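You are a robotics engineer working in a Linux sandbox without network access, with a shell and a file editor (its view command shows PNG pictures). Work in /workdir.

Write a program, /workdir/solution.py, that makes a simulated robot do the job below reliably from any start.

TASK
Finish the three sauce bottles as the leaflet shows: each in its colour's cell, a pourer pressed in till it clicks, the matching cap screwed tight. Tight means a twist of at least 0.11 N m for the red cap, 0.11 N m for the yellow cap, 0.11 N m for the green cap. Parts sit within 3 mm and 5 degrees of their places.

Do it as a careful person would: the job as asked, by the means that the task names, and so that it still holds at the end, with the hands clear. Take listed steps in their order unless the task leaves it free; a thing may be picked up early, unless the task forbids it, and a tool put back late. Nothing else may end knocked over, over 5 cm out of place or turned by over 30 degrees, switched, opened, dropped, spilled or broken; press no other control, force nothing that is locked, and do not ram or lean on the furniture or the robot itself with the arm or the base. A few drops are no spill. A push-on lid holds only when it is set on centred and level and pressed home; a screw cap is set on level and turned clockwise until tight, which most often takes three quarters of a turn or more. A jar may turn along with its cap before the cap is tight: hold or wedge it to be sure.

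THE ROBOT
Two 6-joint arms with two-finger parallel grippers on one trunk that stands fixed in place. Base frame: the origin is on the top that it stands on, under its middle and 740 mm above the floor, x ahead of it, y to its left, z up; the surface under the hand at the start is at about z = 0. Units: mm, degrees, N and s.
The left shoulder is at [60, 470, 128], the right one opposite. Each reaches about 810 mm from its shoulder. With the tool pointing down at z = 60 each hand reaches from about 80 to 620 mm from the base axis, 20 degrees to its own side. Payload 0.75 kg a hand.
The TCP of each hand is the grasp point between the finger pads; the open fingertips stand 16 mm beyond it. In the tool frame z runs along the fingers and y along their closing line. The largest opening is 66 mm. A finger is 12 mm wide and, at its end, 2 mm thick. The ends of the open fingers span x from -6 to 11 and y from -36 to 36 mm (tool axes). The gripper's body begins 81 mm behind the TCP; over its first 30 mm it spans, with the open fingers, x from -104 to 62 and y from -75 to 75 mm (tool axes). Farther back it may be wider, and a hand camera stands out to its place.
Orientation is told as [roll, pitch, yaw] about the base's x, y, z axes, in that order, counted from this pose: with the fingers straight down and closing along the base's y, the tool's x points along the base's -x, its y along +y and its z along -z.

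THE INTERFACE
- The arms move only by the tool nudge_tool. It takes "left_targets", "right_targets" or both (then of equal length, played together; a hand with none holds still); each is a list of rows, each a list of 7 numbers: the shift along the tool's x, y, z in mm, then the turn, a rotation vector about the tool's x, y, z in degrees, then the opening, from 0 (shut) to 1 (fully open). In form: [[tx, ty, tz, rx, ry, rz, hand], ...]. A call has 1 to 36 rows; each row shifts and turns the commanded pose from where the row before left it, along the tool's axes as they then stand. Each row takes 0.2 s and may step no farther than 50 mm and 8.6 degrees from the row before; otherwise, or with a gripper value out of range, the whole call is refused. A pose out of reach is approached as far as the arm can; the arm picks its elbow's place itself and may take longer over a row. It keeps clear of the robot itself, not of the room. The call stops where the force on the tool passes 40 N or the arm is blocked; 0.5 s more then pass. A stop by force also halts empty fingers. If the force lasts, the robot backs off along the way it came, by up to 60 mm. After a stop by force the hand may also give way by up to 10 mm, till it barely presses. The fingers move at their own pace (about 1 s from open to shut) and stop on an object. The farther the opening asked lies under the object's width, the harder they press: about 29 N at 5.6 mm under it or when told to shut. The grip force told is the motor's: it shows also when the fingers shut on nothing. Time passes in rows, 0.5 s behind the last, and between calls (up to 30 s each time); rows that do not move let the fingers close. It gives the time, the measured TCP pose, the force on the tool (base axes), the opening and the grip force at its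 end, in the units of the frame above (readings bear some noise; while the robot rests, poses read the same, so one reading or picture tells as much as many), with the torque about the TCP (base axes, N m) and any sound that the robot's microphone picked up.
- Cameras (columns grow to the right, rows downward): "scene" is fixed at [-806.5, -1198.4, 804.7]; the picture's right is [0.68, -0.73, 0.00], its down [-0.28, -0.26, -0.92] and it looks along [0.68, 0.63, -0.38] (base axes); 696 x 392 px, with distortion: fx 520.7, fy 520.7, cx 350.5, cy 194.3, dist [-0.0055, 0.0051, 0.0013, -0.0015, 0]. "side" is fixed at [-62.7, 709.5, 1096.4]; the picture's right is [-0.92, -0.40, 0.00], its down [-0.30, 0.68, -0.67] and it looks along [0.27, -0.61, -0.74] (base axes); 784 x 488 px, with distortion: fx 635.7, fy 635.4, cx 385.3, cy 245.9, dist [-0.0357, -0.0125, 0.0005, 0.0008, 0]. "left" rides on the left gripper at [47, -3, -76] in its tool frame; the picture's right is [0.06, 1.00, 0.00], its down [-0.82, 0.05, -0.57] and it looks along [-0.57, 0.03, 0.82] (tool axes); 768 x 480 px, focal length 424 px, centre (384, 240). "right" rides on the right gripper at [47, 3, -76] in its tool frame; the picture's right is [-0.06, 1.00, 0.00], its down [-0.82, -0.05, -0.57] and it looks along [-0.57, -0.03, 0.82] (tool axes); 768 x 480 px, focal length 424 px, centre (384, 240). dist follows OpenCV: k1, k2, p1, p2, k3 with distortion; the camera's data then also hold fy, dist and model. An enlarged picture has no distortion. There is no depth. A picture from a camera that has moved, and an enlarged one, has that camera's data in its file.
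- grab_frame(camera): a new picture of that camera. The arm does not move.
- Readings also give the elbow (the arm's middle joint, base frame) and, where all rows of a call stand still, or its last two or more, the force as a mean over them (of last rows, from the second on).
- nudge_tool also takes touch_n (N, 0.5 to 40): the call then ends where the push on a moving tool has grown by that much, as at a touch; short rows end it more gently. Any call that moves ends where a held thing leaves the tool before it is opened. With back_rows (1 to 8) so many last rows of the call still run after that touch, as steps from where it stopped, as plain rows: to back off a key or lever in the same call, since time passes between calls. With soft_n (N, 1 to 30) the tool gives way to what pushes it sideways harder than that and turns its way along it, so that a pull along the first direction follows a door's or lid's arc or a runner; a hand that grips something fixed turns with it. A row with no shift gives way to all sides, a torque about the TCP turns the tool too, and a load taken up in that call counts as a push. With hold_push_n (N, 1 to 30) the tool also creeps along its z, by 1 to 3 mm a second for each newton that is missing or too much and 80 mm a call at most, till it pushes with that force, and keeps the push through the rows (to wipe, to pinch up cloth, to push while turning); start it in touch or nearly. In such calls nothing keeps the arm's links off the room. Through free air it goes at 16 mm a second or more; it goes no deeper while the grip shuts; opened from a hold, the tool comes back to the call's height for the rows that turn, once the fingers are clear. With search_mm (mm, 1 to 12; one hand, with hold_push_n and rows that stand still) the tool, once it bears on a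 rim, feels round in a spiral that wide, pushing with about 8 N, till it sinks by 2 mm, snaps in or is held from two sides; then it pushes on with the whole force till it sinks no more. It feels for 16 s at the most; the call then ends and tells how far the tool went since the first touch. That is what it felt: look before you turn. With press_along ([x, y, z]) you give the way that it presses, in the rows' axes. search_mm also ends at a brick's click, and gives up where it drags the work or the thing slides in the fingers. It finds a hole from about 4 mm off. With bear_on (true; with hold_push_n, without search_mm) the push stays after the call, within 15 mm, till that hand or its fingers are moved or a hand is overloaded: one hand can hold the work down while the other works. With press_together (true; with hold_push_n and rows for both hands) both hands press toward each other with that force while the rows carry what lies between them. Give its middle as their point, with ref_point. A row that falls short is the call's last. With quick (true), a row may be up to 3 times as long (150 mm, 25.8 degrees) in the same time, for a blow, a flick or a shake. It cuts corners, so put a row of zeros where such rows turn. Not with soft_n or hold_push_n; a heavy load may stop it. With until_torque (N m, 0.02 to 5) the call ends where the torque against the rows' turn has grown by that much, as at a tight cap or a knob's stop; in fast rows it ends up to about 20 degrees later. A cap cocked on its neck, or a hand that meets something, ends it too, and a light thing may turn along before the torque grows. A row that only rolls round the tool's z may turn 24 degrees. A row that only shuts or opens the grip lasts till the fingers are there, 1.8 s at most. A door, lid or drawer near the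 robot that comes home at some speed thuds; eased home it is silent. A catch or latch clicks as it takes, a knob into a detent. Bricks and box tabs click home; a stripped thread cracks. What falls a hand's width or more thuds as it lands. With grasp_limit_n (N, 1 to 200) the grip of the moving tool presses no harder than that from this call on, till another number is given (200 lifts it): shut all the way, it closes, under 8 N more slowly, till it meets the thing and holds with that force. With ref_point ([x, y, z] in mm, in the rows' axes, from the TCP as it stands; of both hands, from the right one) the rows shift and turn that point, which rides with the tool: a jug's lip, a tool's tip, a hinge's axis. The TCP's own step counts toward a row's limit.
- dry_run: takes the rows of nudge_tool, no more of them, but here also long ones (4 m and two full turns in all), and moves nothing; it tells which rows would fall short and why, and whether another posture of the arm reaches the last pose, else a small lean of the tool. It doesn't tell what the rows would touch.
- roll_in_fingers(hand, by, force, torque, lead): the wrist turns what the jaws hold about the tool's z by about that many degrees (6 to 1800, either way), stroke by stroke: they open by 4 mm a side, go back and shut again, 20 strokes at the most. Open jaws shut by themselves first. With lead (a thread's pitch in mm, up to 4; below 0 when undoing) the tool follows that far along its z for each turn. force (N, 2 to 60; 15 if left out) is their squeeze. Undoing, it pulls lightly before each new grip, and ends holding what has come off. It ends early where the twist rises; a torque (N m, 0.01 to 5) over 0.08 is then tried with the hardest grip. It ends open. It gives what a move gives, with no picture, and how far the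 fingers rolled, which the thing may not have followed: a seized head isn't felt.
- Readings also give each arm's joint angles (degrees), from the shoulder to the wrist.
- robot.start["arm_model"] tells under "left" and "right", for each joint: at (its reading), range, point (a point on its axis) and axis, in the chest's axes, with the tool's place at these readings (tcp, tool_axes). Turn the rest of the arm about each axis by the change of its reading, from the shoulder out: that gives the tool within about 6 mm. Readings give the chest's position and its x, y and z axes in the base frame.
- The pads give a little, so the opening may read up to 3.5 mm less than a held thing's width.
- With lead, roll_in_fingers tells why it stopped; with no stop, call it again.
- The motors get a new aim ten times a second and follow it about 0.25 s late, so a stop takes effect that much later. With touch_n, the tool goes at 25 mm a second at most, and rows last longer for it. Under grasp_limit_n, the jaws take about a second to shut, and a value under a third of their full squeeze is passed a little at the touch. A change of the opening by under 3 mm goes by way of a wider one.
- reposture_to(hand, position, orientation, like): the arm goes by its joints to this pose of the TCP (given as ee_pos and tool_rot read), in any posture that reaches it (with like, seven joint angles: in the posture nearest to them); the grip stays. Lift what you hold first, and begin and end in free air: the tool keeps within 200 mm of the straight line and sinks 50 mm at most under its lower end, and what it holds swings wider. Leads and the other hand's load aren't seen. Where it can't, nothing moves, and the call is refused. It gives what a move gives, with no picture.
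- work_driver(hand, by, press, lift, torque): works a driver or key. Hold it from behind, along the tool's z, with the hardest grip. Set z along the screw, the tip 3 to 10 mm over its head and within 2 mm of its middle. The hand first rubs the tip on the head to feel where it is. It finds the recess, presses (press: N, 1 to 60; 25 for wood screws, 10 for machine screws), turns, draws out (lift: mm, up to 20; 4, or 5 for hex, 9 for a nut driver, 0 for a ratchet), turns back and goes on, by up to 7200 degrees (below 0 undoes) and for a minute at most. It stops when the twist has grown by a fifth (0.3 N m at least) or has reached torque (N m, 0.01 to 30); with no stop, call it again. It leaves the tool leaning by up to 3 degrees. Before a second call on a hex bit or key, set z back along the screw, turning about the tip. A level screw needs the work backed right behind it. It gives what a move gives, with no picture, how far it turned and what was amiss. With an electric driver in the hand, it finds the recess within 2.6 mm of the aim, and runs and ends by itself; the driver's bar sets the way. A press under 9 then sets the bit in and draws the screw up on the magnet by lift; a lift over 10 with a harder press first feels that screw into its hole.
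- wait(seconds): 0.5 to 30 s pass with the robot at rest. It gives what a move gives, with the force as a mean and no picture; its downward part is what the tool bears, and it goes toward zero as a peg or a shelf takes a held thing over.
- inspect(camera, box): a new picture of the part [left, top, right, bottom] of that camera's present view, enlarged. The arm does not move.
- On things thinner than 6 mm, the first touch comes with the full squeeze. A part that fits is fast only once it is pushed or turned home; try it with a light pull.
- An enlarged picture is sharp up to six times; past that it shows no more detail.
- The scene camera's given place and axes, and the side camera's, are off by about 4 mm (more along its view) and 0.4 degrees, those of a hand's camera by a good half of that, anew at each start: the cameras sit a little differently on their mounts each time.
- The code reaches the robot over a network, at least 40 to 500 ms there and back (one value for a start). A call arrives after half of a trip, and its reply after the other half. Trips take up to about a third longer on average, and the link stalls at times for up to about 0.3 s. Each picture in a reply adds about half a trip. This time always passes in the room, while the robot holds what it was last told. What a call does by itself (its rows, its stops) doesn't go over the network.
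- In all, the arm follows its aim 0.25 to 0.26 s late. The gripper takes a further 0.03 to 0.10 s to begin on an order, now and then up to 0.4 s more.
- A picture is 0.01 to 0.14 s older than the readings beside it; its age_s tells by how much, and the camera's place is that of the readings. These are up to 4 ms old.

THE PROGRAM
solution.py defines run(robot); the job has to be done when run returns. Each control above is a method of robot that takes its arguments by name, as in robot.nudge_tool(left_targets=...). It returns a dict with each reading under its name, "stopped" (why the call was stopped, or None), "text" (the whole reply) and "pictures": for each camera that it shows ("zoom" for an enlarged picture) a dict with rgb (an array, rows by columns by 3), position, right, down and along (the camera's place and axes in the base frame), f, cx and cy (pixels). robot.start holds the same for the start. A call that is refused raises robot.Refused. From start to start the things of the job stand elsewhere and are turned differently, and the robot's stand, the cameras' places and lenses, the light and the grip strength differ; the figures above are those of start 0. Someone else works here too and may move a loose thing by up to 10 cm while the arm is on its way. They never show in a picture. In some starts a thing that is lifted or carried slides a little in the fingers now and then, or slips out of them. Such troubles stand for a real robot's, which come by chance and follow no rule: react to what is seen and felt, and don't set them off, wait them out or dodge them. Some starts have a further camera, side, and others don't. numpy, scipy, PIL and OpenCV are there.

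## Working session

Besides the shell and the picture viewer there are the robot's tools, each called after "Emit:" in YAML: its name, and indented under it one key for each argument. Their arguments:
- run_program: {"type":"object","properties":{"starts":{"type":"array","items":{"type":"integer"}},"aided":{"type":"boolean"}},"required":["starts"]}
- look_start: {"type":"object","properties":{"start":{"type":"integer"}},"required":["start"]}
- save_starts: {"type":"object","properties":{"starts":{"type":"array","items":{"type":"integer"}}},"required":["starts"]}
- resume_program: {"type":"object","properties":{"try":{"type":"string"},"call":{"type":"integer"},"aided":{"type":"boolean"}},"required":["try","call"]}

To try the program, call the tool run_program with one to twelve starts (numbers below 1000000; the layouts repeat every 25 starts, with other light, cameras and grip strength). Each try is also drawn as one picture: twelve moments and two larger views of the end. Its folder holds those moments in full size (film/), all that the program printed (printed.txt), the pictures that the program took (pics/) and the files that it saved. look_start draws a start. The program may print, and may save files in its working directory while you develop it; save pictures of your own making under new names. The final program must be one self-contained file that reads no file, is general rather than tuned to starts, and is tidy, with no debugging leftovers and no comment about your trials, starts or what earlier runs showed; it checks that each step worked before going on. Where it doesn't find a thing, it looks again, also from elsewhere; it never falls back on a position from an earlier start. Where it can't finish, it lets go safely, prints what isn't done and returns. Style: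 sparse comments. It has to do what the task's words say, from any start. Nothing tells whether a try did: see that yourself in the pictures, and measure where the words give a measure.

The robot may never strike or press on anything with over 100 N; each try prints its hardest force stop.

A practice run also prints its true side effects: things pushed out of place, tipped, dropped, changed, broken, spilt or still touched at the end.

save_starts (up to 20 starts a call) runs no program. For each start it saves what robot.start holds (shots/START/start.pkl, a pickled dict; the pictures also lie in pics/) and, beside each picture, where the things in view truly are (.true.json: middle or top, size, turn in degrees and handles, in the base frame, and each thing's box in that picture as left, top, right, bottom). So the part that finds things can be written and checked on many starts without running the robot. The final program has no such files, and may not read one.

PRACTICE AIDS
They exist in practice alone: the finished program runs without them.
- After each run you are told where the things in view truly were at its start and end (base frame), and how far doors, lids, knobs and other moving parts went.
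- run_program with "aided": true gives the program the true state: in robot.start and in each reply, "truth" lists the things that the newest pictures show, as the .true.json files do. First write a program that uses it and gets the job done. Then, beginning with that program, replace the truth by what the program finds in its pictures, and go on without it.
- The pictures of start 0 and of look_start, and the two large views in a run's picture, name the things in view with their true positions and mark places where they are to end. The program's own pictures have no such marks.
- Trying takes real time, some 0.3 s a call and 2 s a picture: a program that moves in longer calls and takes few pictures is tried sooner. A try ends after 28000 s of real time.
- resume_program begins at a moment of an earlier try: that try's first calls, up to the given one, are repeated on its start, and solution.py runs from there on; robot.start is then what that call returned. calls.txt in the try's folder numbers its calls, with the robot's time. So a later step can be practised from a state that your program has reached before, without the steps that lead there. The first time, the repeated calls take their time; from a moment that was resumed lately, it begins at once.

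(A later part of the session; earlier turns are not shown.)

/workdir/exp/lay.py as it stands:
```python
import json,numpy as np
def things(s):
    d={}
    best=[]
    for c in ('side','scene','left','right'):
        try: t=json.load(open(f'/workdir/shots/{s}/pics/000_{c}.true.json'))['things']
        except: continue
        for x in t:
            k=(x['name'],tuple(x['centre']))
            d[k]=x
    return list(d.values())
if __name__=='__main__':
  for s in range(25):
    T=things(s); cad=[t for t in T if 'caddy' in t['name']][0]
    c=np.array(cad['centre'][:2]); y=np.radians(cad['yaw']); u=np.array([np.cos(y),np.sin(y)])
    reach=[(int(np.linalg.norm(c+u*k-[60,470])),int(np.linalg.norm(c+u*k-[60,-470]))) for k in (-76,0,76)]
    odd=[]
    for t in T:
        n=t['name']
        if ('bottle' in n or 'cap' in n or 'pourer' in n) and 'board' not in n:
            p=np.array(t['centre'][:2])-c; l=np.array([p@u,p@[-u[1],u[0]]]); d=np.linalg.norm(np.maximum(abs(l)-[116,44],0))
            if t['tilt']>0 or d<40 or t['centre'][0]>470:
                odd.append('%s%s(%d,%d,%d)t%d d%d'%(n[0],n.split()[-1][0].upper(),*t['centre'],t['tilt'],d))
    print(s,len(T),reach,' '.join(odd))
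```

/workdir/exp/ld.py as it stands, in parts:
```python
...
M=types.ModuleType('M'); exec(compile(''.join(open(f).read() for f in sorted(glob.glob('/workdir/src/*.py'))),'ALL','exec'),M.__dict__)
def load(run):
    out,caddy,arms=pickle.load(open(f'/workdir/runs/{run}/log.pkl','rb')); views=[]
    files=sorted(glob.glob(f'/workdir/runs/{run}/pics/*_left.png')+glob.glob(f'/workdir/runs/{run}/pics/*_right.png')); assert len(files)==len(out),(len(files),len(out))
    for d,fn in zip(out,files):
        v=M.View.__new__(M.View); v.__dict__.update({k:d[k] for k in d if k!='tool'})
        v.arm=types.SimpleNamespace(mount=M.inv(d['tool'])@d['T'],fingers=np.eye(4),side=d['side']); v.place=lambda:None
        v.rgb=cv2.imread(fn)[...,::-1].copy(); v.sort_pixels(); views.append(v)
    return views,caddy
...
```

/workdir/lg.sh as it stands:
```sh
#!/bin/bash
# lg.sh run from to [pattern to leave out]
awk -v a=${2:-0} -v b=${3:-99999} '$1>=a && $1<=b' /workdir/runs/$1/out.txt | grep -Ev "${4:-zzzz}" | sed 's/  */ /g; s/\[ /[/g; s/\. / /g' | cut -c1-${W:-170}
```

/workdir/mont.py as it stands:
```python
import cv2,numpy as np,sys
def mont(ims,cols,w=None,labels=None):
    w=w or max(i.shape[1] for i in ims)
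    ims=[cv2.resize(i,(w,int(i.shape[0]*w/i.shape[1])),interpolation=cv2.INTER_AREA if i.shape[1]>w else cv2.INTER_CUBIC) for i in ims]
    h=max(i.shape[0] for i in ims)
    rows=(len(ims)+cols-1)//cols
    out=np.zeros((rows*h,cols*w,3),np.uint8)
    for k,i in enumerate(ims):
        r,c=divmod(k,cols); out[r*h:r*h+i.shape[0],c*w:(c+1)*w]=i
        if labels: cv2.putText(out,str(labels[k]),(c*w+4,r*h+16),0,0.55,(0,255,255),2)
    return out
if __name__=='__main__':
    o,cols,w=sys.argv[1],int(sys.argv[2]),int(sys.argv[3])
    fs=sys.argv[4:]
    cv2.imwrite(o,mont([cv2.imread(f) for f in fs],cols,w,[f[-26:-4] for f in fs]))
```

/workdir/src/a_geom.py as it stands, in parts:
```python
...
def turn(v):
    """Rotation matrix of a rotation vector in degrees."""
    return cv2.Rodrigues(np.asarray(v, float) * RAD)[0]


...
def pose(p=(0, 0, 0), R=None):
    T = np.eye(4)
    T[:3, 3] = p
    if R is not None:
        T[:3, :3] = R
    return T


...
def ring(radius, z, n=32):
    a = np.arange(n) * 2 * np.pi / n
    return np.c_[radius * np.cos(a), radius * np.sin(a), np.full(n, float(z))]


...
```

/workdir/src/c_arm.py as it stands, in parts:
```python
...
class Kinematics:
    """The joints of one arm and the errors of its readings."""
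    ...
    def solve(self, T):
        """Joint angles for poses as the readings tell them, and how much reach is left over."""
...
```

View /workdir/v/a.jpg

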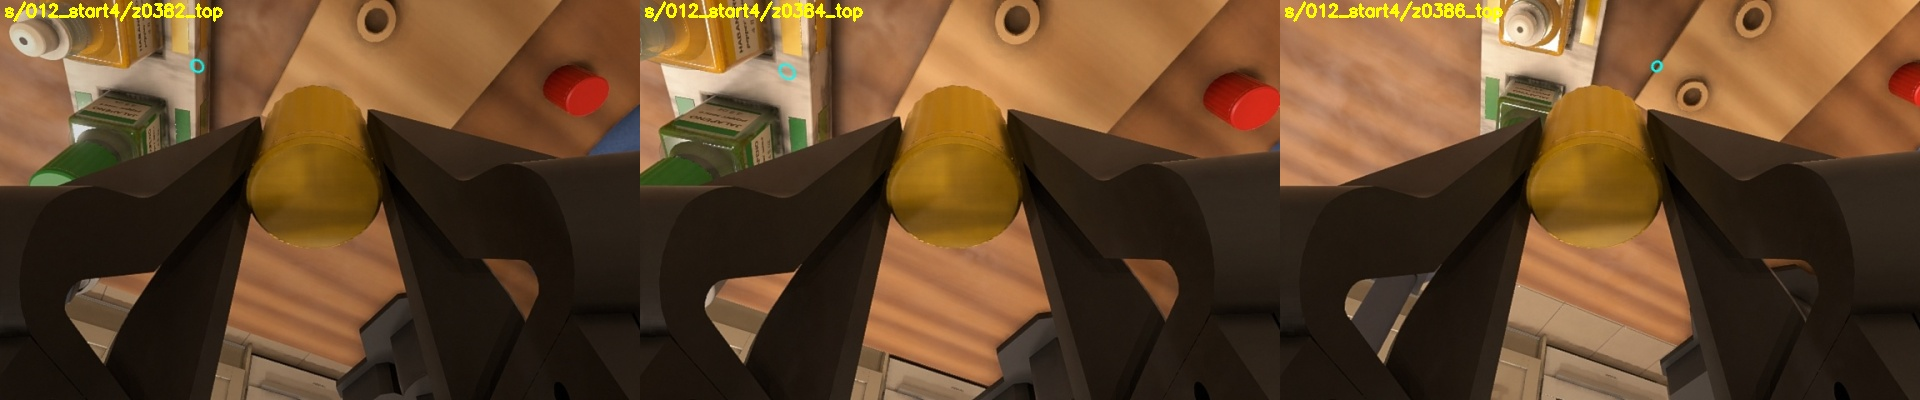

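```bash
cd /workdir && grep -n 'TROUBLE\|settle False' runs/012_start{10,17,20}/out.txt | cut -c1-150; n=$(grep 'TROUBLE' runs/012_start20/out.txt | head -1 | awk '{print $1}'); ./lg.sh 012_start20 $((n-7)) $((n+26)) 'caddy|fit held' | head -70; python3 exp/lay.py | cut -c1-60
```

```text
runs/012_start10/out.txt:352: 177   401    settle False 5 [ 0.9  0.3  1.2 -0.1 -0.1 -0.1]
runs/012_start10/out.txt:476: 227   490    settle False 5 [ 0.3 -0.   2.8  0.2 -0.3 -0. ]
runs/012_start17/out.txt:179: 103   202 !  examine TROUBLE it is not where it was
runs/012_start17/out.txt:180: 103   202 !  advance TROUBLE it is not where it was
runs/012_start17/out.txt:248: 138   260    settle False 5 [-0.5 -0.1 -0.6  0.1  0.3 -0.1]
runs/012_start17/out.txt:581: 274   474 !  line_up TROUBLE its place is not where it was
runs/012_start17/out.txt:582: 274   474 !  enter TROUBLE its place is not where it was
runs/012_start17/out.txt:583: 274   474 !  advance TROUBLE its place is not where it was
runs/012_start20/out.txt:225: 120   254    settle False 5 [ 2.6  0.7  1.4 -0.2  0.   0.1]
runs/012_start20/out.txt:304: 159   339 !  take TROUBLE no clear way
runs/012_start20/out.txt:305: 159   339 !  advance TROUBLE no clear way
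runs/012_start20/out.txt:330: 175   373 !  take TROUBLE the fingers did not get round it
runs/012_start20/out.txt:331: 175   373 !  advance TROUBLE the fingers did not get round it
runs/012_start20/out.txt:346: 184   388 !  take TROUBLE no clear way
runs/012_start20/out.txt:347: 184   388 !  advance TROUBLE no clear way
runs/012_start20/out.txt:498: 251   516    settle False 5 [-0.1  1.1 -1.3  0.1 -0.1  0.2]
runs/012_start20/out.txt:869: 414   834    settle False 5 [-1.7  0.   1.  -0.  -0.  -0.1]
 152 323  l 13 [146.7 80 139.1] g 59.7 F [0.4 -1.6 -7 ] tz 0.01 q6 48.9
 152 323 > advance rbottle[140 72 56.] t0
 152 323 < choose [right hold(slant 0 w 42 [3.5 0 68.7]) T[142 74.9 68.7] z[0 -0 -100.]] 
 152 323 > examine right rbottle[140 72 56.] t0
 153 327  l 13 [224.5 435.2 282.3] g 65.5 F [7.2 -2.5 4.1] tz 0.09 q6 10.8
 154 330  r 15 [145.2 29.8 196.8] g 66.2 F [-3.3 -16.4 -3.9] tz 0.09 q6 51.8
 156 337  r 26 [197 56 200.5] g 66.2 F [-6.9 -15.6 -7.2] tz -0.08 q6 -131.3
 158 339  r 6 [178.2 56.6 214.2] g 66.2 F [6 16.8 4.5] tz 0.06 q6 -163.3
 159 339 best bottle ('0.63', array([-0.9, 0.2, -0.1, -0.3, 0.2, 0.2]), 'T[139.4 72.1 -0.1] z[0 1 100.]')
 159 339 < examine [v155 v157 v159] 
 159 339 < choose [right hold(slant 0 w 42 [3.5 0 68.7]) T[141.3 75.4 68.6] z[-0 -1 -100.]] 
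 159 339 > take right rbottle[140 72 56.] t0 hold(slant 0 w 42 [3.5 0 68.7]) T[141.3 75.4 68.6] z[-0 -1 -100.] [v155 v157 v159]
 159 339 ! take TROUBLE no clear way
 159 339 ! advance TROUBLE no clear way
 159 339 > free_hands rbottle[140 72 56.] t0
 160 341  r 2 [178 56.1 212.1] g 66.2 F [4.7 15 6 ] tz 0.07 q6 -163.4
 161 342  r 2 [178 55.9 212 ] g 66.2 F [3.3 12.1 4.9] tz 0.11 q6 -163.4
 162 344  r 7 [183.1 37.6 252.2] g 66.2 F [-0.3 0.5 -6.4] tz -0.09 q6 -163.0
 162 344 > advance rbottle[140 72 56.] t0
 162 344 < choose [right hold(slant 0 w 42 [3.5 0 68.7]) T[141.3 75.4 68.6] z[-0 -1 -100.]] 
 162 344 > examine right rbottle[140 72 56.] t0
 163 346  r 4 [175.6 60.2 206.4] g 66.2 F [-0.1 -1.4 4.4] tz 0.06 q6 -163.3
 165 355  r 36 [146.7 13.1 202 ] g 66.2 F [1 0.6 4.6] tz 0.14 q6 19.2
 167 357  r 5 [178.4 24.6 198.7] g 66.2 F [-7.9 -20.6 -8.1] tz -0.13 q6 -8.2
 168 357 best bottle ('0.61', array([-0.2, 0.1, -0.2, 0 , -0.1, 0.1]), 'T[139.2 72.1 -0.3] z[0 0 100.]')
 168 357 < examine [v164 v166 v168] 
 168 357 < choose [right hold(slant 0 w 42 [3.5 0 68.7]) T[141 75.5 68.4] z[-0 -0 -100.]] 
 168 357 > take right rbottle[139 72 56.] t0 hold(slant 0 w 42 [3.5 0 68.7]) T[141 75.5 68.4] z[-0 -0 -100.] [v164 v166 v168]
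 169 360  r 5 [132.3 81.3 150.5] g 60.1 F [-2.5 -23.3 -5.5] tz 0.05 q6 22.3
 170 360 fit bottle 4 share 0.58 last 0.44 [0.3 -0.1 0.4 0 0 -0.1]
 171 362  r 7 [134.7 85 139.5] g 60.1 F [1 6 5.1] tz 0.04 q6 22.6
 172 365  r 7 [134.2 84.6 141 ] g 60.1 F [1.5 6 4.9] tz 0.03 q6 22.6
 173 367  r 7 [132.5 81.8 141 ] g 60.1 F [-2.1 -16.2 -3.2] tz 0.01 q6 22.7
 174 369  r 7 [132.5 83.3 142 ] g 60.1 F [1.3 6.2 5.7] tz 0.0 q6 22.4
 174 369 settle True 4 [-1.1 0.5 0.9 -0 -0.1 0.2]
 175 373  r 15 [133.9 84.8 79.4] g 60.1 F [-0.2 0.6 2.7] tz -0.01 q6 22.6
 175 373 ! take TROUBLE the fingers did not get round it
 175 373 ! advance TROUBLE the fingers did not get round it
 175 373 > free_hands rbottle[140 72 56.] t0
 176 374  r 2 [133.9 84.5 81.7] g 60.1 F [-1.9 -16.3 -5.1] tz 0.01 q6 22.6
 177 375  r 2 [133.7 85.3 80.7] g 66.1 F [-0.2 5.2 0.9] tz 0.01 q6 22.6
 178 377  r 7 [133.3 84.7 121.7] g 66.1 F [0.1 -4.1 -6.6] tz 0.02 q6 23.0
 178 377 > advance rbottle[140 72 56.] t0
 178 377 < choose [right hold(slant 0 w 42 [3.5 0 68.7]) T[141.2 75.1 68.8] z[0 0 -100.]] 
 178 377 > examine right rbottle[140 72 56.] t0
 179 380  r 8 [167.2 40.3 207.3] g 66.1 F [11.7 27.4 7.7] tz 0.15 q6 28.9
 181 385  r 22 [232.9 70.8 175.7] g 66.1 F [-6.8 -11 -1.4] tz -0.04 q6 -129.7
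 183 388  r 7 [177.7 58.3 215 ] g 66.1 F [7.1 18 5.2] tz 0.06 q6 -163.8
 184 388 best bottle ('0.59', array([-0.3, -0.3, 0.1, -0.2, 0.2, 0 ]), 'T[139.2 71.7 0.2] z[0 0 100.]')
 184 388 < examine [v180 v182 v184] 
 184 388 < choose [right hold(slant 0 w 42 [3.5 0 68.7]) T[141.2 75.1 68.8] z[-0 -0 -100.]] 
 184 388 > take right rbottle[139 72 56.] t0 hold(slant 0 w 42 [3.5 0 68.7]) T[141.2 75.1 68.8] z[-0 -0 -100.] [v180 v182 v184]
 184 388 ! take TROUBLE no clear way
 184 388 ! advance TROUBLE no clear way
 184 388 > free_hands rbottle[139 72 56.] t0
 185 390  r 2 [177.5 56.5 214.3] g 66.1 F [-2.3 -6.2 -7.4] tz -0.05 q6 -163.8
0 14 [(561, 618), (517, 577), (481, 543)] yB(513,222,56)t0 d
1 14 [(436, 664), (390, 638), (354, 621)] wP(426,-237,11)t69
2 14 [(524, 483), (589, 409), (657, 335)] yC(268,-270,15)t90
3 13 [(477, 609), (542, 542), (609, 477)] gB(188,345,21)t90 
4 13 [(528, 557), (520, 501), (523, 451)] wP(283,-142,22)t4 
5 14 [(645, 466), (611, 426), (585, 397)] yB(385,390,21)t90 
6 14 [(370, 711), (430, 640), (493, 571)] rB(355,512,28)t90 
7 13 [(535, 528), (604, 463), (674, 401)] rB(417,51,21)t90 d
8 14 [(538, 601), (498, 562), (468, 531)] gB(390,292,21)t90 
9 13 [(437, 593), (497, 518), (562, 443)] yB(541,317,21)t90 
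10 14 [(615, 531), (551, 592), (491, 656)] gB(516,288,56)t0 
11 13 [(449, 618), (514, 550), (582, 483)] gB(213,154,21)t90
12 13 [(590, 527), (663, 480), (737, 442)] wP(468,-388,11)t6
13 14 [(419, 569), (493, 526), (567, 491)] yB(550,209,21)t90
14 14 [(449, 618), (514, 550), (582, 483)] rB(345,158,54)t48
15 13 [(754, 398), (695, 461), (639, 527)] rB(317,-15,21)t90
16 14 [(479, 494), (441, 563), (414, 633)] wP(262,-245,9)t10
17 14 [(600, 423), (602, 483), (614, 547)] 
18 14 [(585, 552), (522, 615), (463, 680)] yB(372,385,21)t90
19 15 [(506, 463), (547, 469), (595, 488)] yB(420,37,21)t90 
20 14 [(659, 391), (587, 453), (516, 520)] 
21 13 [(523, 556), (591, 492), (660, 432)] yB(390,343,21)t90
22 13 [(465, 610), (529, 541), (596, 475)] gB(142,310,21)t90
23 13 [(449, 618), (514, 550), (582, 483)] wP(396,-341,9)t10
24 14 [(676, 422), (602, 473), (529, 530)] gB(417,58,21)t90 
```

```bash
cd /workdir && ./lg.sh 012_start20 114 152 'fit held|truth' | head -75; ./lg.sh 012_start10 166 179 'fit held|truth'
```

```text
 114 241 hold T[-7.7 0.2 67.8] z[13 -0 -99.]
 114 241 caddy left local [-0 0.1 -0 -0.1 -0 0 ]
 114 241 < sight_place T[280.4 -77.8 12.3] z[-0 0 100.] 
 115 243  l 3 [288 -71.5 133.2] g 41.6 F [1.8 -4.9 2.3] tz 0.03 q6 158.0
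 116 245  l 7 [283.6 -67.5 116.3] g 41.6 F [0.5 -2.7 2.8] tz 0.02 q6 157.9
 117 247  l 7 [285.1 -68.2 113.5] g 41.6 F [-11 24.7 -8 ] tz 0.06 q6 158.1
 118 250  l 7 [286 -69.7 117.4] g 41.6 F [-2.4 5.6 -0.6] tz 0.01 q6 158.1
 119 252  l 7 [284.8 -68.8 116.6] g 41.6 F [1.7 -3.1 2.8] tz 0.01 q6 158.2
 120 254  l 7 [288.6 -68.2 118.1] g 41.6 F [1.5 -4.6 3.2] tz 0.07 q6 157.9
 120 254 settle False 5 [2.6 0.7 1.4 -0.2 0 0.1]
 121 254 hold T[-7.7 0.2 67.5] z[14 -0 -99.]
 121 254 < line_up T[280.4 -76.3 80.5] z[1 -14 -99.] 
 122 257  l 9 [285 -69.3 104.2] g 41.6 F [5.6 -11.3 -0.6] tz 0.02 q6 157.9
 122 257 < lower 25.38 
 122 257 < enter T[280.4 -76.3 80.5] z[1 -14 -99.] 
 122 257 > fasten left T[280.4 -76.3 80.5] z[1 -14 -99.]
 123 260  l 11 [285.1 -67.6 78.7] g 41.6 F [9.5 -24.1 3.1] tz 0.04 q6 157.6
 123 260 < lower -0.05 
 123 260 > let_go left
 124 261  l 2 [285.2 -67.7 78.8] g 41.6 F [0.3 -0.5 -3.7] tz 0.0 q6 157.6
 125 262  l 2 [285 -68 79.1] g 59.3 F [0.5 -2.2 -1 ] tz 0.03 q6 157.2
 126 266  l 13 [286.4 -58.4 158 ] g 59.3 F [-5.2 11.7 -7.1] tz 0.0 q6 157.7
 126 266 < fasten True 
 126 266 > check left ybottle[280 -78 68.] t0
 127 267  l 4 [244.4 -71.5 213.6] g 65.5 F [6.4 -23.4 7.6] tz 0.01 q6 160.3
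 128 267 caddy left added [-0.2 -0 -0.1 0 -0.1 0 ]
 129 276  l 34 [303.8 -20.6 208.4] g 65.5 F [8.7 -19.3 5.3] tz 0.06 q6 -94.8
 130 276 caddy left added [0.1 -0.1 -0.3 -0.1 0 0.1]
 131 279  l 10 [254.2 -29.4 210.6] g 65.5 F [-4.1 20.5 -6.8] tz -0.11 q6 -24.8
 132 279 caddy left added [0 -0 0.3 -0 -0.1 -0 ]
 132 279 fit bottle 3 share 0.47 last 0.36 [-1.7 0.2 -0.8 0.3 0.8 -0.2]
 132 279 fit bottle 3 share 0.47 last 0.37 [-1.6 0.1 -6.5 0.2 0.7 0 ]
 132 279 fit bottle 3 share 0.47 last 0.36 [-1.5 0.1 -12.2 0.1 0.6 -0 ]
 132 279 < check True 
 132 279 < next_part rbottle[405 303 56.] t0 
 132 279 > finish rbottle[405 303 56.] t0
 132 279 > advance rbottle[405 303 56.] t0
 132 279 < choose [left hold(slant 0 w 42 [3.5 0 68.7]) T[408.7 303.1 69 ] z[0 0 -100.]] 
 132 279 > examine left rbottle[405 303 56.] t0
 133 284  l 11 [376.5 274.9 205.8] g 65.5 F [11.6 -10.1 1.4] tz -0.1 q6 8.8
 135 287  l 8 [416.5 378.1 192.3] g 65.5 F [15.6 -1.6 2.6] tz -0.07 q6 -47.8
 137 291  l 13 [469.8 290.3 203.8] g 65.5 F [-18.3 9.9 -7.4] tz -0.04 q6 -120.5
 138 291 best bottle ('0.57', array([-0.2, -0.3, 0.2, -0.4, 0.2, 0.4]), 'T[405.3 302.7 0.4] z[-0 1 100.]')
 138 291 < examine [v134 v136 v138] 
 138 291 < choose [left hold(slant 0 w 42 [3.5 0 68.7]) T[408.7 303.3 69.1] z[0 -1 -100.]] 
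 138 291 > take left rbottle[405 303 56.] t0 hold(slant 0 w 42 [3.5 0 68.7]) T[408.7 303.3 69.1] z[0 -1 -100.] [v134 v136 v138]
 139 298  l 21 [406.1 311.8 154 ] g 59.7 F [13.2 -6.2 2.6] tz -0.08 q6 27.2
 140 298 fit bottle 4 share 0.57 last 0.52 [0.3 0.3 -0.2 0.1 0.1 -0.2]
 141 301  l 7 [405.4 311.7 139 ] g 59.7 F [0.8 -1.5 5.1] tz 0.04 q6 28.3
 141 301 settle True 1 [-0.4 1.1 0 -0.1 0.1 0.6]
 142 304  l 15 [404.6 308.9 69.5] g 59.7 F [0.9 -0.3 4.9] tz 0.0 q6 28.0
 143 306  l 3 [404.4 308.8 67.4] g 41.5 F [3.6 -2 7.5] tz 0.09 q6 27.9
 143 306 > lift left
 144 308  l 7 [404.9 308.6 93.7] g 41.5 F [1.4 -0.9 -9.8] tz -0.01 q6 27.7
 145 308 hold T[1.8 0 67.5] z[1 0 -100.]
 145 308 < lift v145 
 145 308 > set_down left 
 146 312  l 13 [149.6 76.5 95.3] g 41.5 F [-0.6 10.9 -1.5] tz -0.01 q6 48.2
 147 312 hold T[1.9 -0.2 67.6] z[0 1 -100.]
 148 314  l 4 [146 77.2 71.2] g 41.5 F [-0.4 -1.5 2.9] tz 0.02 q6 48.3
 149 316  l 7 [147.2 77.8 67.2] g 41.5 F [-2.1 -1.3 15.8] tz -0.02 q6 48.1
 149 316 > let_go left
 150 318  l 2 [146.7 77.7 67.4] g 41.5 F [0.8 -12.1 2.2] tz 0.04 q6 48.7
 151 320  l 2 [147 77.8 67.5] g 59.7 F [0.3 2.9 0 ] tz 0.05 q6 48.8
 152 323  l 13 [146.7 80 139.1] g 59.7 F [0.4 -1.6 -7 ] tz 0.01 q6 48.9
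 152 323 > advance rbottle[140 72 56.] t0
 152 323 < choose [right hold(slant 0 w 42 [3.5 0 68.7]) T[142 74.9 68.7] z[0 -0 -100.]] 
 152 323 > examine right rbottle[140 72 56.] t0
 166 372 caddy left NEW PLACE added 
 167 379  l 26 [304 -14.3 149.1] g 65.5 F [-12.6 24.9 -8.5] tz -0.01 q6 -98.8
 169 383  l 10 [264.9 -33.9 160 ] g 65.5 F [7.5 -22.1 6 ] tz 0.06 q6 -149.4
 170 383 caddy left local [-0.8 -0.4 -0.1 0 0 0 ]
 170 383 best pourer ('0.77', array([0 , -1.2, 0.5, -1.9, -0.1, -1.1]), 'T[263.7 -19.4 1.2] z[1 -1 100.]')
 170 383 < examine [v166 v168 v170] 
 170 383 < choose [left hold(slant 0 w 13 [3.5 0 27.5]) T[265.3 -22.8 28.7] z[-1 1 -100.]] 
 170 383 > take left gpourer[264 -20 13.] t0 hold(slant 0 w 13 [3.5 0 27.5]) T[265.3 -22.8 28.7] z[-1 1 -100.] [v166 v168 v170]
 171 390  l 22 [263.8 -28.3 54.9] g 26.1 F [-8.6 21.8 -2.3] tz -0.02 q6 -2.9
 172 390 fit pourer 4 share 0.82 last 0.77 [0 0.3 0.9 -0.7 -0.4 0 ]
 173 392  l 7 [263.1 -28.4 47.9] g 26.1 F [-1.6 3.5 2.3] tz 0.05 q6 -2.1
 174 394  l 7 [262.5 -26.8 48.1] g 26.1 F [0.8 -2 4.6] tz 0.01 q6 -2.4
 175 397  l 7 [263.5 -27.6 48.4] g 26.1 F [1.9 -5 4.8] tz 0.02 q6 -2.5
 176 399  l 7 [261.3 -27.8 44.9] g 26.1 F [-2.6 4.5 2.2] tz 0.02 q6 -2.3
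 177 401  l 7 [263.5 -27.3 48.5] g 26.1 F [2 -5.5 5.1] tz 0.0 q6 -2.4
 177 401 settle False 5 [0.9 0.3 1.2 -0.1 -0.1 -0.1]
 178 403  l 6 [263.5 -26.7 22.9] g 26.1 F [1.8 -4.8 4.7] tz 0.0 q6 -2.0
 179 405  l 3 [263.1 -26.7 22.2] g 12.1 F [-0.2 2.4 5.8] tz -0.03 q6 -2.0
 179 405 > lift left
```

```bash
cd /workdir && cat > exp/t2.py <<'EOF'
from ld import *
import json
ims=[]
for cam in('side','scene'):
    j=json.load(open(f'/workdir/shots/4/pics/000_{cam}.json')); im=cv2.imread(f'/workdir/shots/4/pics/000_{cam}.png'); im=cv2.resize(im,None,fx=2,fy=2,interpolation=cv2.INTER_CUBIC)
    R=np.array([j['right'],j['down'],j['along']]); f=j.get('f',j.get('fx'))
    def pr(P): d=(P-j['position'])@R.T; return 2*(d[:,:2]/d[:,2:]*f+[j['cx'],j['cy']])
    for z in range(0,701,50):
        for p in pr(M.ring(58 if z<101 else 30,z,24)): cv2.circle(im,(int(p[0]),int(p[1])),1,(255,255,0),-1)
    c=pr(np.array([[0,0,250.]]))[0].astype(int); ims.append(cv2.resize(im[:,max(c[0]-330,0):c[0]+330],(660,900)))
cv2.imwrite('/workdir/v/a.jpg',np.hstack(ims))
EOF
cd exp && python3 t2.py
```

```text
(no output)
```

View /workdir/v/a.jpg

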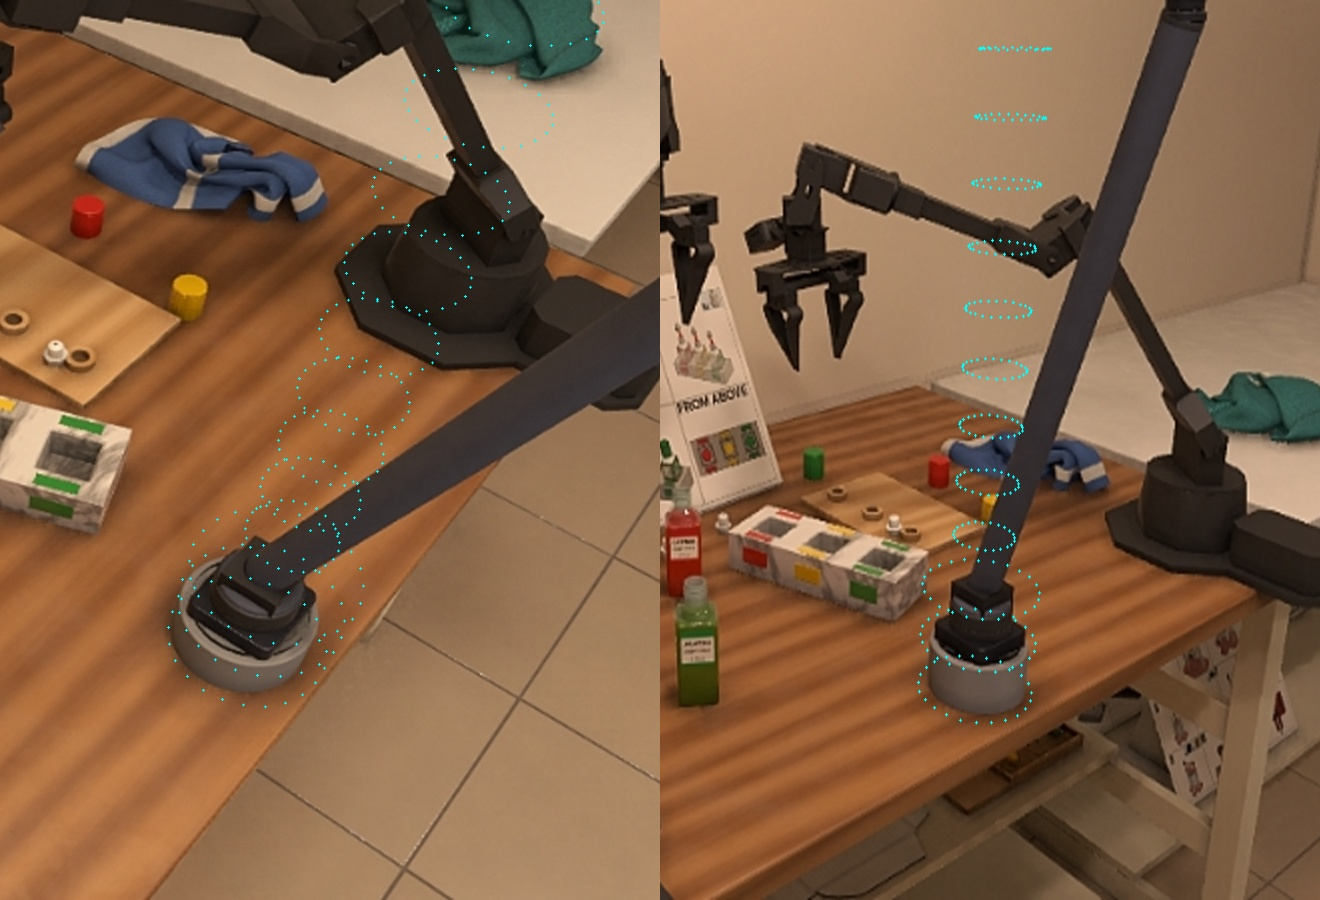

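```bash
cd /workdir && cat > exp/t3.py <<'EOF'
from ld import *
run,a,b=sys.argv[1],int(sys.argv[2]),int(sys.argv[3])
R=pickle.load(open(f'/workdir/runs/{run}/replies.pkl','rb'))
K={s:M.Kinematics(s,R[0][2]) for s in('left','right')}
def told(r,s): return M.pose(r[s+'_ee_pos'],M.Rotation.from_euler('xyz',r[s+'_tool_rot'],degrees=True).as_matrix()@M.DOWN)
C={s:told(R[0][2],s) for s in K}
for n,(name,kw,r) in enumerate(R):
    if name!='nudge_tool': continue
    s='left' if 'left_targets' in kw else 'right'; sp=[]
    for row in kw[s+'_targets']: C[s]=C[s]@M.pose(row[:3],M.turn(row[3:6])); sp.append(K[s].solve(C[s])[1])
    if r['stopped']: C[s]=told(r,s)
    if a<=n<=b:
        q,spare=K[s].solve(told(r,s)); print(n,s[0],len(sp),'q',q.round(1),'lag',(K[s].solve(C[s])[0]-q).round(2),'spare %.1f min cmd %.1f'%(spare,min(sp)),'d',(C[s]-told(r,s))[:3,3].round(1),'dt %.1f'%(r['clock']-R[n-1][2]['clock']),[l for l in r['text'].split('\n') if not l.startswith(('left','right','clock','chest','stops so'))])
EOF
cd exp; python3 t3.py 012_start4 430 448; python3 t3.py 012_start20 165 178;  python3 t3.py 012_start20 112 122
```

```text
430 r 7 q [ 25.4   7.5 115.6  -0.9  55.8   1.5] lag [-0.04 -1.8   0.08 -1.28 -0.27  0.93] spare 234.2 min cmd 234.5 d [ 4.1 -2.4 10.9] dt 2.0 []Traceback (most recent call last):
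  File "/workdir/exp/t3.py", line 13, in <module>
    q,spare=K[s].solve(told(r,s)); print(n,s[0],len(sp),'q',q.round(1),'lag',(K[s].solve(C[s])[0]-q).round(2),'spare %.1f min cmd %.1f'%(spare,min(sp)),'d',(C[s]-told(r,s))[:3,3].round(1),'dt %.1f'%(r['clock']-R[n-1][2]['clock']),[l for l in r['text'].split('\n') if not l.startswith(('left','right','clock','chest','stops so'))])
                                                                                                                                                                                                                  ~~~~~~~~~^^^^^^^^^
KeyError: 'clock'
Traceback (most recent call last):
  File "/workdir/exp/t3.py", line 13, in <module>
    q,spare=K[s].solve(told(r,s)); print(n,s[0],len(sp),'q',q.round(1),'lag',(K[s].solve(C[s])[0]-q).round(2),'spare %.1f min cmd %.1f'%(spare,min(sp)),'d',(C[s]-told(r,s))[:3,3].round(1),'dt %.1f'%(r['clock']-R[n-1][2]['clock']),[l for l in r['text'].split('\n') if not l.startswith(('left','right','clock','chest','stops so'))])
                                                                                                                                                                                                                  ~~~~~~~~~^^^^^^^^^
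KeyError: 'clock'
Traceback (most recent call last):
  File "/workdir/exp/t3.py", line 13, in <module>
    q,spare=K[s].solve(told(r,s)); print(n,s[0],len(sp),'q',q.round(1),'lag',(K[s].solve(C[s])[0]-q).round(2),'spare %.1f min cmd %.1f'%(spare,min(sp)),'d',(C[s]-told(r,s))[:3,3].round(1),'dt %.1f'%(r['clock']-R[n-1][2]['clock']),[l for l in r['text'].split('\n') if not l.startswith(('left','right','clock','chest','stops so'))])
                                                                                                                                                                                                                  ~~~~~~~~~^^^^^^^^^
KeyError: 'clock'
```

```bash
cd /workdir/exp; sed -i "s/'dt %.1f'%(r\['clock'\]-R\[n-1\]\[2\]\['clock'\]),//" t3.py; python3 t3.py 012_start4 425 448; python3 t3.py 012_start20 165 178;  python3 t3.py 012_start20 112 122
```

```text
426 r 7 q [ 25.5   6.  115.1  -0.7  57.    2.1] lag [-0.02  0.5   0.77 -1.04 -0.33  0.75] spare 232.0 min cmd 229.9 d [-2.4 -4.7 -6.5] []
427 r 7 q [ 25.2   6.1 115.3  -0.4  56.9   1.4] lag [ 0.05  0.53  0.56 -1.35 -0.09  0.99] spare 232.9 min cmd 229.9 d [-1.9 -4.9 -5.7] []
428 r 8 q [ 25.4  10.4 118.1  -0.9  49.9   1.5] lag [-0.01  0.71  0.57 -1.33 -0.33  1.13] spare 244.6 min cmd 236.9 d [-2.1 -5.  -6.6] []
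429 r 3 q [ 25.4  10.7 118.2  -0.9  49.9   1.5] lag [-0.04  0.45  0.49 -1.34 -0.29  1.1 ] spare 244.9 min cmd 247.0 d [-1.2 -4.8 -4.7] []
430 r 7 q [ 25.4   7.5 115.6  -0.9  55.8   1.5] lag [-0.04 -1.8   0.08 -1.28 -0.27  0.93] spare 234.2 min cmd 234.5 d [ 4.1 -2.4 10.9] []
433 r 27 q [  64.5   47.7   15.5   -1.4  105.  -148. ] lag [-0.01 -0.98  3.06 -0.24 -1.57 -0.11] spare 0.4 min cmd 1.2 d [ 0.9 -0.2 -5.6] []
435 r 4 q [  55.6   38.    40.3   -0.1  100.2 -157.9] lag [ 0.04 -2.64  2.06 -0.52 -0.92  0.24] spare 19.3 min cmd 5.6 d [-1.6 -4.8 13.7] []
437 r 3 q [  61.5   52.5   14.5   -0.9  109.6 -152.1] lag [ 0.09 -3.21  7.75 -0.35 -4.04  0.24] spare 0.2 min cmd 2.8 d [-0.3 -1.3 -7.2] []
438 r 7 q [  61.5   53.9   18.6   -0.6  107.6 -152. ] lag [-0.03 -3.66  6.15 -0.11 -3.18  0.04] spare 1.2 min cmd 1.2 d [-0.7 -2.7  5. ] []
439 r 8 q [  61.2   51.7   17.1   -0.2  108.3 -152.3] lag [ 0.1  -2.59  6.69 -0.43 -3.38  0.1 ] spare 0.8 min cmd 0.9 d [-0.6 -2.  -8.1] []
440 r 8 q [  61.4   55.    12.7   -0.5  110.8 -152.2] lag [ 0.06 -4.98 11.13 -0.33 -5.85  0.12] spare 0.0 min cmd 0.9 d [-0.5 -2.2 -6.5] []
441 r 8 q [  61.    52.1   13.    -0.9  110.6 -152.7] lag [ 0.43 -2.81 12.54 -0.01 -6.65  0.6 ] spare 0.1 min cmd 1.5 d [ -3.7   1.7 -35. ] []
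442 r 7 q [  60.8   49.1   12.    -1.1  111.4 -152.7] lag [ 0.87  1.46 15.09  0.45 -8.36  0.97] spare -0.1 min cmd 2.1 d [ -5.9   9.7 -89.4] []
444 r 36 q [  61.    39.6   40.3   -0.9   94.9 -152.1] lag [ 1.09 10.49  2.01  0.76 -1.76  0.81] spare 19.3 min cmd 6.7 d [ -12.4    4.6 -111.6] []
445 r 9 q [  61.    40.1   41.8   -0.7   93.6 -152.1] lag [ 1.19 11.15  1.41  0.61 -1.39  0.92] spare 21.3 min cmd 22.2 d [ -14.     2.6 -114.7] []
446 r 16 q [  61.3   46.7   32.    -0.6   98.8 -152.1] lag [ 1.18 11.88  1.78  0.65 -1.88  0.64] spare 9.8 min cmd 11.6 d [ -15.7   -0.2 -125.7] []
447 r 4 q [  60.3   38.8   29.5   -1.1  100.8 -152.8] lag [ 0.85  7.02  3.35  0.27 -2.55  0.67] spare 7.6 min cmd 10.7 d [ -2.7  13.8 -85.4] []
448 r 13 q [  61.2   51.5   12.    -1.   110.7 -152.4] lag [ 1.1   4.68 11.61  0.85 -6.72  0.9 ] spare -0.0 min cmd 2.0 d [ -10.   10. -104.] []
165 r 36 q [72.1 19.1 71.7 19.7 80.2 19.2] lag [ 0.06  0.    0.63  0.67 -0.2   0.05] spare 82.2 min cmd 25.7 d [-3.  -0.6 -2.8] []
167 r 5 q [68.7 33.4 48.9 20.5 99.7 -8.2] lag [-0.2   0.16 -0.18  0.78  0.2  -0.52] spare 32.3 min cmd 32.0 d [-0.6  0.3  0.5] []
169 r 5 q [82.4 45.9 33.2  0.5 99.7 22.3] lag [ 0.08  0.25 -0.91  0.58 -0.05  0.15] spare 11.0 min cmd 10.1 d [-2.5  2.8  2.3] []
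171 r 7 q [82.  44.6 37.8  0.9 95.  22.6] lag [ 0.23  0.13 -0.21  0.64  0.21  0.08] spare 16.1 min cmd 13.8 d [-4.4  0.5 -0.1] []
172 r 7 q [82.1 45.6 35.7  0.7 96.8 22.6] lag [ 0.26 -1.07  2.    0.64 -1.09  0.02] spare 13.6 min cmd 13.9 d [-5.  -1.3  0. ] []
173 r 7 q [82.3 43.9 38.9  0.7 95.  22.7] lag [ 0.15 -0.16  0.28  0.66 -0.16 -0.14] spare 17.5 min cmd 15.6 d [-3.7  0.2  0.1] []
174 r 7 q [82.3 44.6 37.4  0.6 95.8 22.5] lag [ 0.02 -0.52  1.12  0.77 -0.67 -0.01] spare 15.6 min cmd 14.8 d [-3.  -0.5 -0.8] []
175 r 15 q [82.1 43.3 51.7  0.8 81.7 22.6] lag [-0.12 -0.62  1.26  0.69 -0.62 -0.18] spare 37.3 min cmd 18.7 d [-1.5 -2.1 -0.6] []
176 r 2 q [82.1 43.4 51.1  0.8 82.4 22.6] lag [ 0.06 -1.39  1.04  0.61 -1.    0.11] spare 36.2 min cmd 38.1 d [-2.6  0.9  8.2] []
177 r 2 q [82.1 43.4 51.3  0.9 82.  22.6] lag [ 0.07 -1.38  0.8   0.5  -0.53  0.15] spare 36.6 min cmd 38.1 d [-2.4  0.1  9.2] []
178 r 7 q [82.2 42.8 44.5  0.8 89.3 23. ] lag [-0.14 -2.52  0.58  0.55 -0.41 -0.18] spare 25.2 min cmd 26.1 d [-0.6 -0.5 21.6] []
113 l 4 q [ -69.5   51.9   25.4   -2.1   87.8 -161.3] lag [ 0.01 -0.66  0.37 -1.12 -0.56 -0.02] spare 4.6 min cmd 3.4 d [-3.2 -2.1  5.6] []
115 l 3 q [ -66.5   53.6   22.1   -2.    98.6 -158.1] lag [-0.04 -2.18  2.78 -1.01 -1.37  0.01] spare 2.7 min cmd 4.2 d [-4.3  0.   7.9] []
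116 l 7 q [ -66.8   49.    34.2   -1.8   91.5 -157.9] lag [ 0.08 -1.05  1.33 -0.98 -0.72 -0.04] spare 12.0 min cmd 11.6 d [-2.9 -0.   3.7] []
117 l 7 q [ -66.7   50.6   31.6   -1.9   93.1 -158.1] lag [ 0.12 -1.64  1.87 -0.94 -1.39 -0.  ] spare 9.5 min cmd 9.7 d [-1.9 -0.8  6.9] []
118 l 7 q [ -66.7   49.6   32.9   -1.8   91.7 -158.1] lag [ 0.15 -1.02  0.97 -0.97 -0.41  0.04] spare 10.7 min cmd 10.0 d [-2.1  0.3  5.3] []
119 l 7 q [ -66.7   50.1   32.1   -1.9   92.6 -158.2] lag [ 0.23 -1.2   1.25 -0.92 -0.85  0.13] spare 9.9 min cmd 9.5 d [-0.9 -0.1  5.7] []
120 l 7 q [ -66.3   49.9   32.1   -2.    92.4 -157.9] lag [-0.1  -1.08  1.28 -0.81 -0.73 -0.07] spare 10.0 min cmd 9.6 d [-3.9 -0.7  4.3] []
122 l 9 q [ -66.8   49.6   35.3   -1.6   89.9 -157.9] lag [-0.16 -3.26  2.2  -1.05 -1.48 -0.04] spare 13.2 min cmd 11.8 d [-5.1 -1.5 21.6] []
```

```bash
cd /workdir && ./lg.sh 012_start20 102 123 'caddy|settle|sight' | head -64; for r in 012_start{4,10,17,20}; do grep -h ' hold T' runs/$r/out.txt | awk '{print $1}' | wc -l; done
```

```text
 102 217  l 7 [392.7 102.2 140.3] g 59.6 F [1.7 -3.5 3.9] tz 0.02 q6 -30.6
 103 219  l 7 [393.2 104.7 143.4] g 59.6 F [1.8 -2.3 5.9] tz -0.04 q6 -30.6
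 104 221  l 7 [395.3 104.7 140.5] g 59.6 F [-3 3.3 1.6] tz -0.02 q6 -30.6
 105 223  l 7 [393.3 102.9 138.7] g 59.6 F [1.3 -2 4.9] tz 0.02 q6 -30.6
 106 227  l 15 [392.1 113.9 70.5] g 59.6 F [0.6 -1.8 5 ] tz 0.02 q6 -29.7
 107 228  l 3 [392.6 114.7 69 ] g 41.6 F [-2.9 3.4 5 ] tz -0.03 q6 -29.7
 107 228 > lift left
 108 231 truth yellow sauce bottle [389.0, 111.0, 83.0] -79.0 1
 108 231  l 7 [393.1 113.1 96 ] g 41.6 F [0.7 -1.6 -10 ] tz -0.01 q6 -30.0
 109 231 fit held bottle 1 share 0.32 last 0.34 [-1.9 -0 0.1 -0.1 -1.3 0 ]
 109 231 fit held bottle 1 share 0.58 last 0.62 [-1.3 0 -2 0 -0.2 0.1]
 109 231 hold T[-7.7 0 67.9] z[13 0 -99.]
 109 231 < lift v109 
 109 231 > enter left T[280.5 -76.4 80.6] z[0 -13 -99.]
 109 231 > line_up left T[280.5 -76.4 80.6] z[0 -13 -99.]
 110 231 fit held bottle 1 share 0.57 last 0.61 [-0 0 -0 -0 -0 0.1]
 110 231 fit held bottle 1 share 0.58 last 0.62 [-0 0 -0 -0 -0 0.]
 110 231 hold T[-7.7 0 67.8] z[13 0 -99.]
 111 239 truth yellow sauce bottle [182.0, -134.0, 160.0] 91.0 10
 111 239  l 32 [187 -126.8 169.4] g 41.6 F [-3.8 18.9 -7.1] tz -0.04 q6 168.0
 112 239 fit held bottle 1 share 0.55 last 0.59 [-0.1 0.2 -0 -0.1 -0.1 0 ]
 112 239 fit held bottle 1 share 0.55 last 0.59 [-0.1 0.2 -0.1 -0.1 -0.1 0.1]
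 112 239 hold T[-7.8 0.2 67.8] z[13 -0 -99.]
 113 241 truth yellow sauce bottle [266.0, -118.0, 129.0] 92.0 9
 113 241  l 4 [269.4 -110.3 138.8] g 41.6 F [-3.1 7.7 -1.8] tz 0.07 q6 161.2
 114 241 fit held bottle 1 share 0.48 last 0.51 [0.1 -0.1 -0 0 0 0.1]
 114 241 fit held bottle 1 share 0.48 last 0.51 [0.1 -0.1 -0 0 0 0.1]
 114 241 hold T[-7.7 0.2 67.8] z[13 -0 -99.]
 115 243 truth yellow sauce bottle [284.0, -77.0, 123.0] 92.0 0
 115 243  l 3 [288 -71.5 133.2] g 41.6 F [1.8 -4.9 2.3] tz 0.03 q6 158.0
 116 245 truth yellow sauce bottle [279.0, -73.0, 106.0] 92.0 0
 116 245  l 7 [283.6 -67.5 116.3] g 41.6 F [0.5 -2.7 2.8] tz 0.02 q6 157.9
 117 247 truth yellow sauce bottle [281.0, -74.0, 103.0] 92.0 1
 117 247  l 7 [285.1 -68.2 113.5] g 41.6 F [-11 24.7 -8 ] tz 0.06 q6 158.1
 118 250 truth yellow sauce bottle [282.0, -75.0, 107.0] 92.0 0
 118 250  l 7 [286 -69.7 117.4] g 41.6 F [-2.4 5.6 -0.6] tz 0.01 q6 158.1
 119 252  l 7 [284.8 -68.8 116.6] g 41.6 F [1.7 -3.1 2.8] tz 0.01 q6 158.2
 120 254  l 7 [288.6 -68.2 118.1] g 41.6 F [1.5 -4.6 3.2] tz 0.07 q6 157.9
 121 254 fit held bottle 1 share 0.53 last 0.57 [0 0 -0.2 -0 -0.2 0.1]
 121 254 fit held bottle 1 share 0.53 last 0.56 [0 0 -0.3 -0 -0.2 0.1]
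 121 254 hold T[-7.7 0.2 67.5] z[14 -0 -99.]
 121 254 < line_up T[280.4 -76.3 80.5] z[1 -14 -99.] 
 122 257 truth yellow sauce bottle [281.0, -75.0, 93.0] 92.0 0
 122 257  l 9 [285 -69.3 104.2] g 41.6 F [5.6 -11.3 -0.6] tz 0.02 q6 157.9
 122 257 < lower 25.38 
 122 257 < enter T[280.4 -76.3 80.5] z[1 -14 -99.] 
 122 257 > fasten left T[280.4 -76.3 80.5] z[1 -14 -99.]
 123 260 truth yellow sauce bottle [281.0, -73.0, 68.0] 92.0 0
 123 260  l 11 [285.1 -67.6 78.7] g 41.6 F [9.5 -24.1 3.1] tz 0.04 q6 157.6
 123 260 < lower -0.05 
 123 260 > let_go left
50
50
51
47
```

```bash
cd /workdir && ./lg.sh 012_start17 96 118 'caddy| r [0-9]| l [0-9]' | head -40; ./lg.sh 012_start17 274 300 'caddy|fit held' | head -50
```

```text
 96 190 fit bottle 3 share 0.51 last 0.45 [-0.4 -0.8 -0 0.1 -0 0 ]
 96 190 fit bottle 3 share 0.52 last 0.46 [-0.5 -0.8 -5.8 0 -0 -0 ]
 96 190 fit bottle 3 share 0.51 last 0.47 [-0.6 -0.8 -11.7 0.1 0.1 -0 ]
 96 190 < check True 
 96 190 < next_part gbottle[339 127 56.] t0 
 96 190 > finish gbottle[339 127 56.] t0
 96 190 > advance gbottle[339 127 56.] t0
 96 190 < choose [left hold(slant 15 w 42 [21.1 0 67.3]) T[339.8 124.5 70.8] z[12 -23 -97.]] 
 96 190 > examine left gbottle[339 127 56.] t0
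 103 202 best bottle ('0.33', array([-0.6, 0.1, -0 , -0.1, 0.6, 0.5]), 'T[338.1 127.5 0.3] z[1 -0 100.]')
 103 202 ! examine TROUBLE it is not where it was
 103 202 ! advance TROUBLE it is not where it was
 103 202 > free_hands gbottle
 106 206 > advance gbottle
 106 206 > find_again gbottle
 114 220 > find gbottle
 114 220 < find T[338.5 127.5 0.7] z[-0 -0 100.] 
 114 220 < choose [left hold(slant 15 w 42 [21.1 0 67.3]) T[339.6 124.7 71.2] z[12 -23 -97.]] 
 114 220 > examine left gbottle[338 127 57.] t0
 274 474 truth white pourer [258.0, -97.0, 127.0] 0
 274 474 hold T[5.2 -0.4 27.1] z[-5 0 -100.]
 274 474 top bottle share 0.12 [2 3.2 0 ]
 274 474 ! line_up TROUBLE its place is not where it was
 274 474 ! enter TROUBLE its place is not where it was
 274 474 ! advance TROUBLE its place is not where it was
 274 474 > free_hands ypourer[212 -269 14.] t0
 275 476  r 2 [348.2 -135.7 251.6] g 12.1 F [5.2 7.4 2.9] tz -0.02 q6 -2.4
 276 478 truth white pourer [346.0, -134.0, 274.0] 2
 276 478  r 9 [348.4 -136.2 292.7] g 12.1 F [-13.5 -14.2 -12.8] tz -0.01 q6 -2.3
 276 478 > set_down right 
 277 485 truth white pourer [109.0, -198.0, 41.0] 3
 277 485  r 11 [109.1 -201.8 59.9] g 12.1 F [4.2 11.9 -1.1] tz -0.03 q6 -11.5
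 278 485 hold T[5.2 -0.1 27.1] z[-5 0 -100.]
 279 487 truth white pourer [107.0, -198.0, 15.0] 3
 279 487  r 5 [107.6 -201.2 33.7] g 12.1 F [-0.3 3 6.4] tz 0.04 q6 -12.2
 280 489 truth white pourer [107.0, -197.0, 12.0] 1
 280 489  r 7 [107.7 -199.8 30.4] g 12.1 F [0.5 -1.8 22.5] tz 0.07 q6 -12.2
 280 489 > let_go right
 281 490 truth white pourer [110.0, -197.0, 12.0] 1
 281 490  r 2 [110.9 -200.1 30.7] g 12.1 F [2.8 10.9 -3.3] tz -0.05 q6 -11.5
 282 491  r 2 [110.9 -200.3 30.7] g 26.3 F [2.5 9.3 -2.9] tz -0.02 q6 -11.5
 283 493  r 5 [109.4 -202.5 58 ] g 26.3 F [-0.1 -1.2 -8.9] tz -0.02 q6 -11.3
 283 493 > advance ypourer[111 -199 12.] t0
 283 493 < choose [right hold(slant 0 w 13 [3.5 0 27.5]) T[111.1 -195.4 27.5] z[0 0 -100.]] 
 283 493 > examine right ypourer[111 -199 12.] t0
 284 495  r 4 [121.4 -243.5 156 ] g 66.1 F [-1 1.6 -8.3] tz 0.0 q6 -37.2
 286 499  r 18 [105.1 -156.5 156.8] g 66.1 F [-4.2 -14.5 -4.4] tz 0.03 q6 79.8
 288 502  r 10 [44.9 -213.4 147.7] g 66.1 F [-2.7 11.6 1.9] tz -0.12 q6 55.0
 289 502 best pourer ('0.75', array([4 , 0.3, 1.2, 0.1, -2.5, -1.5]), 'T[114.7 -198.6 1.2] z[-4 -0 100.]')
 289 502 < examine [v285 v287 v289] 
 289 502 < choose [right hold(slant 0 w 13 [3.5 0 27.5]) T[114.4 -195.2 28.7] z[4 0 -100.]] 
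 289 502 > take right ypourer[114 -199 13.] t2 hold(slant 0 w 13 [3.5 0 27.5]) T[114.4 -195.2 28.7] z[4 0 -100.] [v285 v287 v289]
 290 505  r 6 [112.6 -198.6 68.6] g 26.8 F [0.2 11.3 0.9] tz 0.02 q6 5.7
 291 505 fit pourer 4 share 0.77 last 0.71 [-0.4 -0.1 0.8 0 1.4 -0.1]
 292 507  r 7 [112.7 -199.8 53.3] g 26.8 F [0.6 1.8 6.1] tz 0.06 q6 1.1
 293 509  r 7 [111.4 -199.9 55.4] g 26.8 F [0 2.1 7.1] tz 0.0 q6 1.6
 293 509 settle True 2 [-0.3 0.1 0.7 0.2 0 0.1]
 294 511  r 5 [112.1 -200.2 30.4] g 26.8 F [0.1 2.6 5.6] tz 0.07 q6 1.7
 295 512  r 3 [112 -200 29.5] g 12.0 F [0.3 3.6 11.5] tz 0.09 q6 1.6
 295 512 > lift right
 296 514  r 6 [111.7 -199.7 60 ] g 12.0 F [0.2 0.1 -8.4] tz 0.0 q6 1.7
 297 514 truth white pourer [111.0, -197.0, 43.0] 0
 297 514 hold T[4.2 -0 27.1] z[-2 -0 -100.]
 297 514 < lift v297 
 297 514 > enter right T[335.4 -67.5 142.5] z[1 1 -100.]
 297 514 > line_up right T[335.4 -67.5 142.5] z[1 1 -100.]
 298 514 hold T[4.4 0 27 ] z[-3 -0 -100.]
 299 518 truth white pourer [326.0, -66.0, 196.0] 1
 299 518 truth white pourer [401.0, -41.0, 127.0] 0
```

View /workdir/runs/012_start17/z0103_best.jpg

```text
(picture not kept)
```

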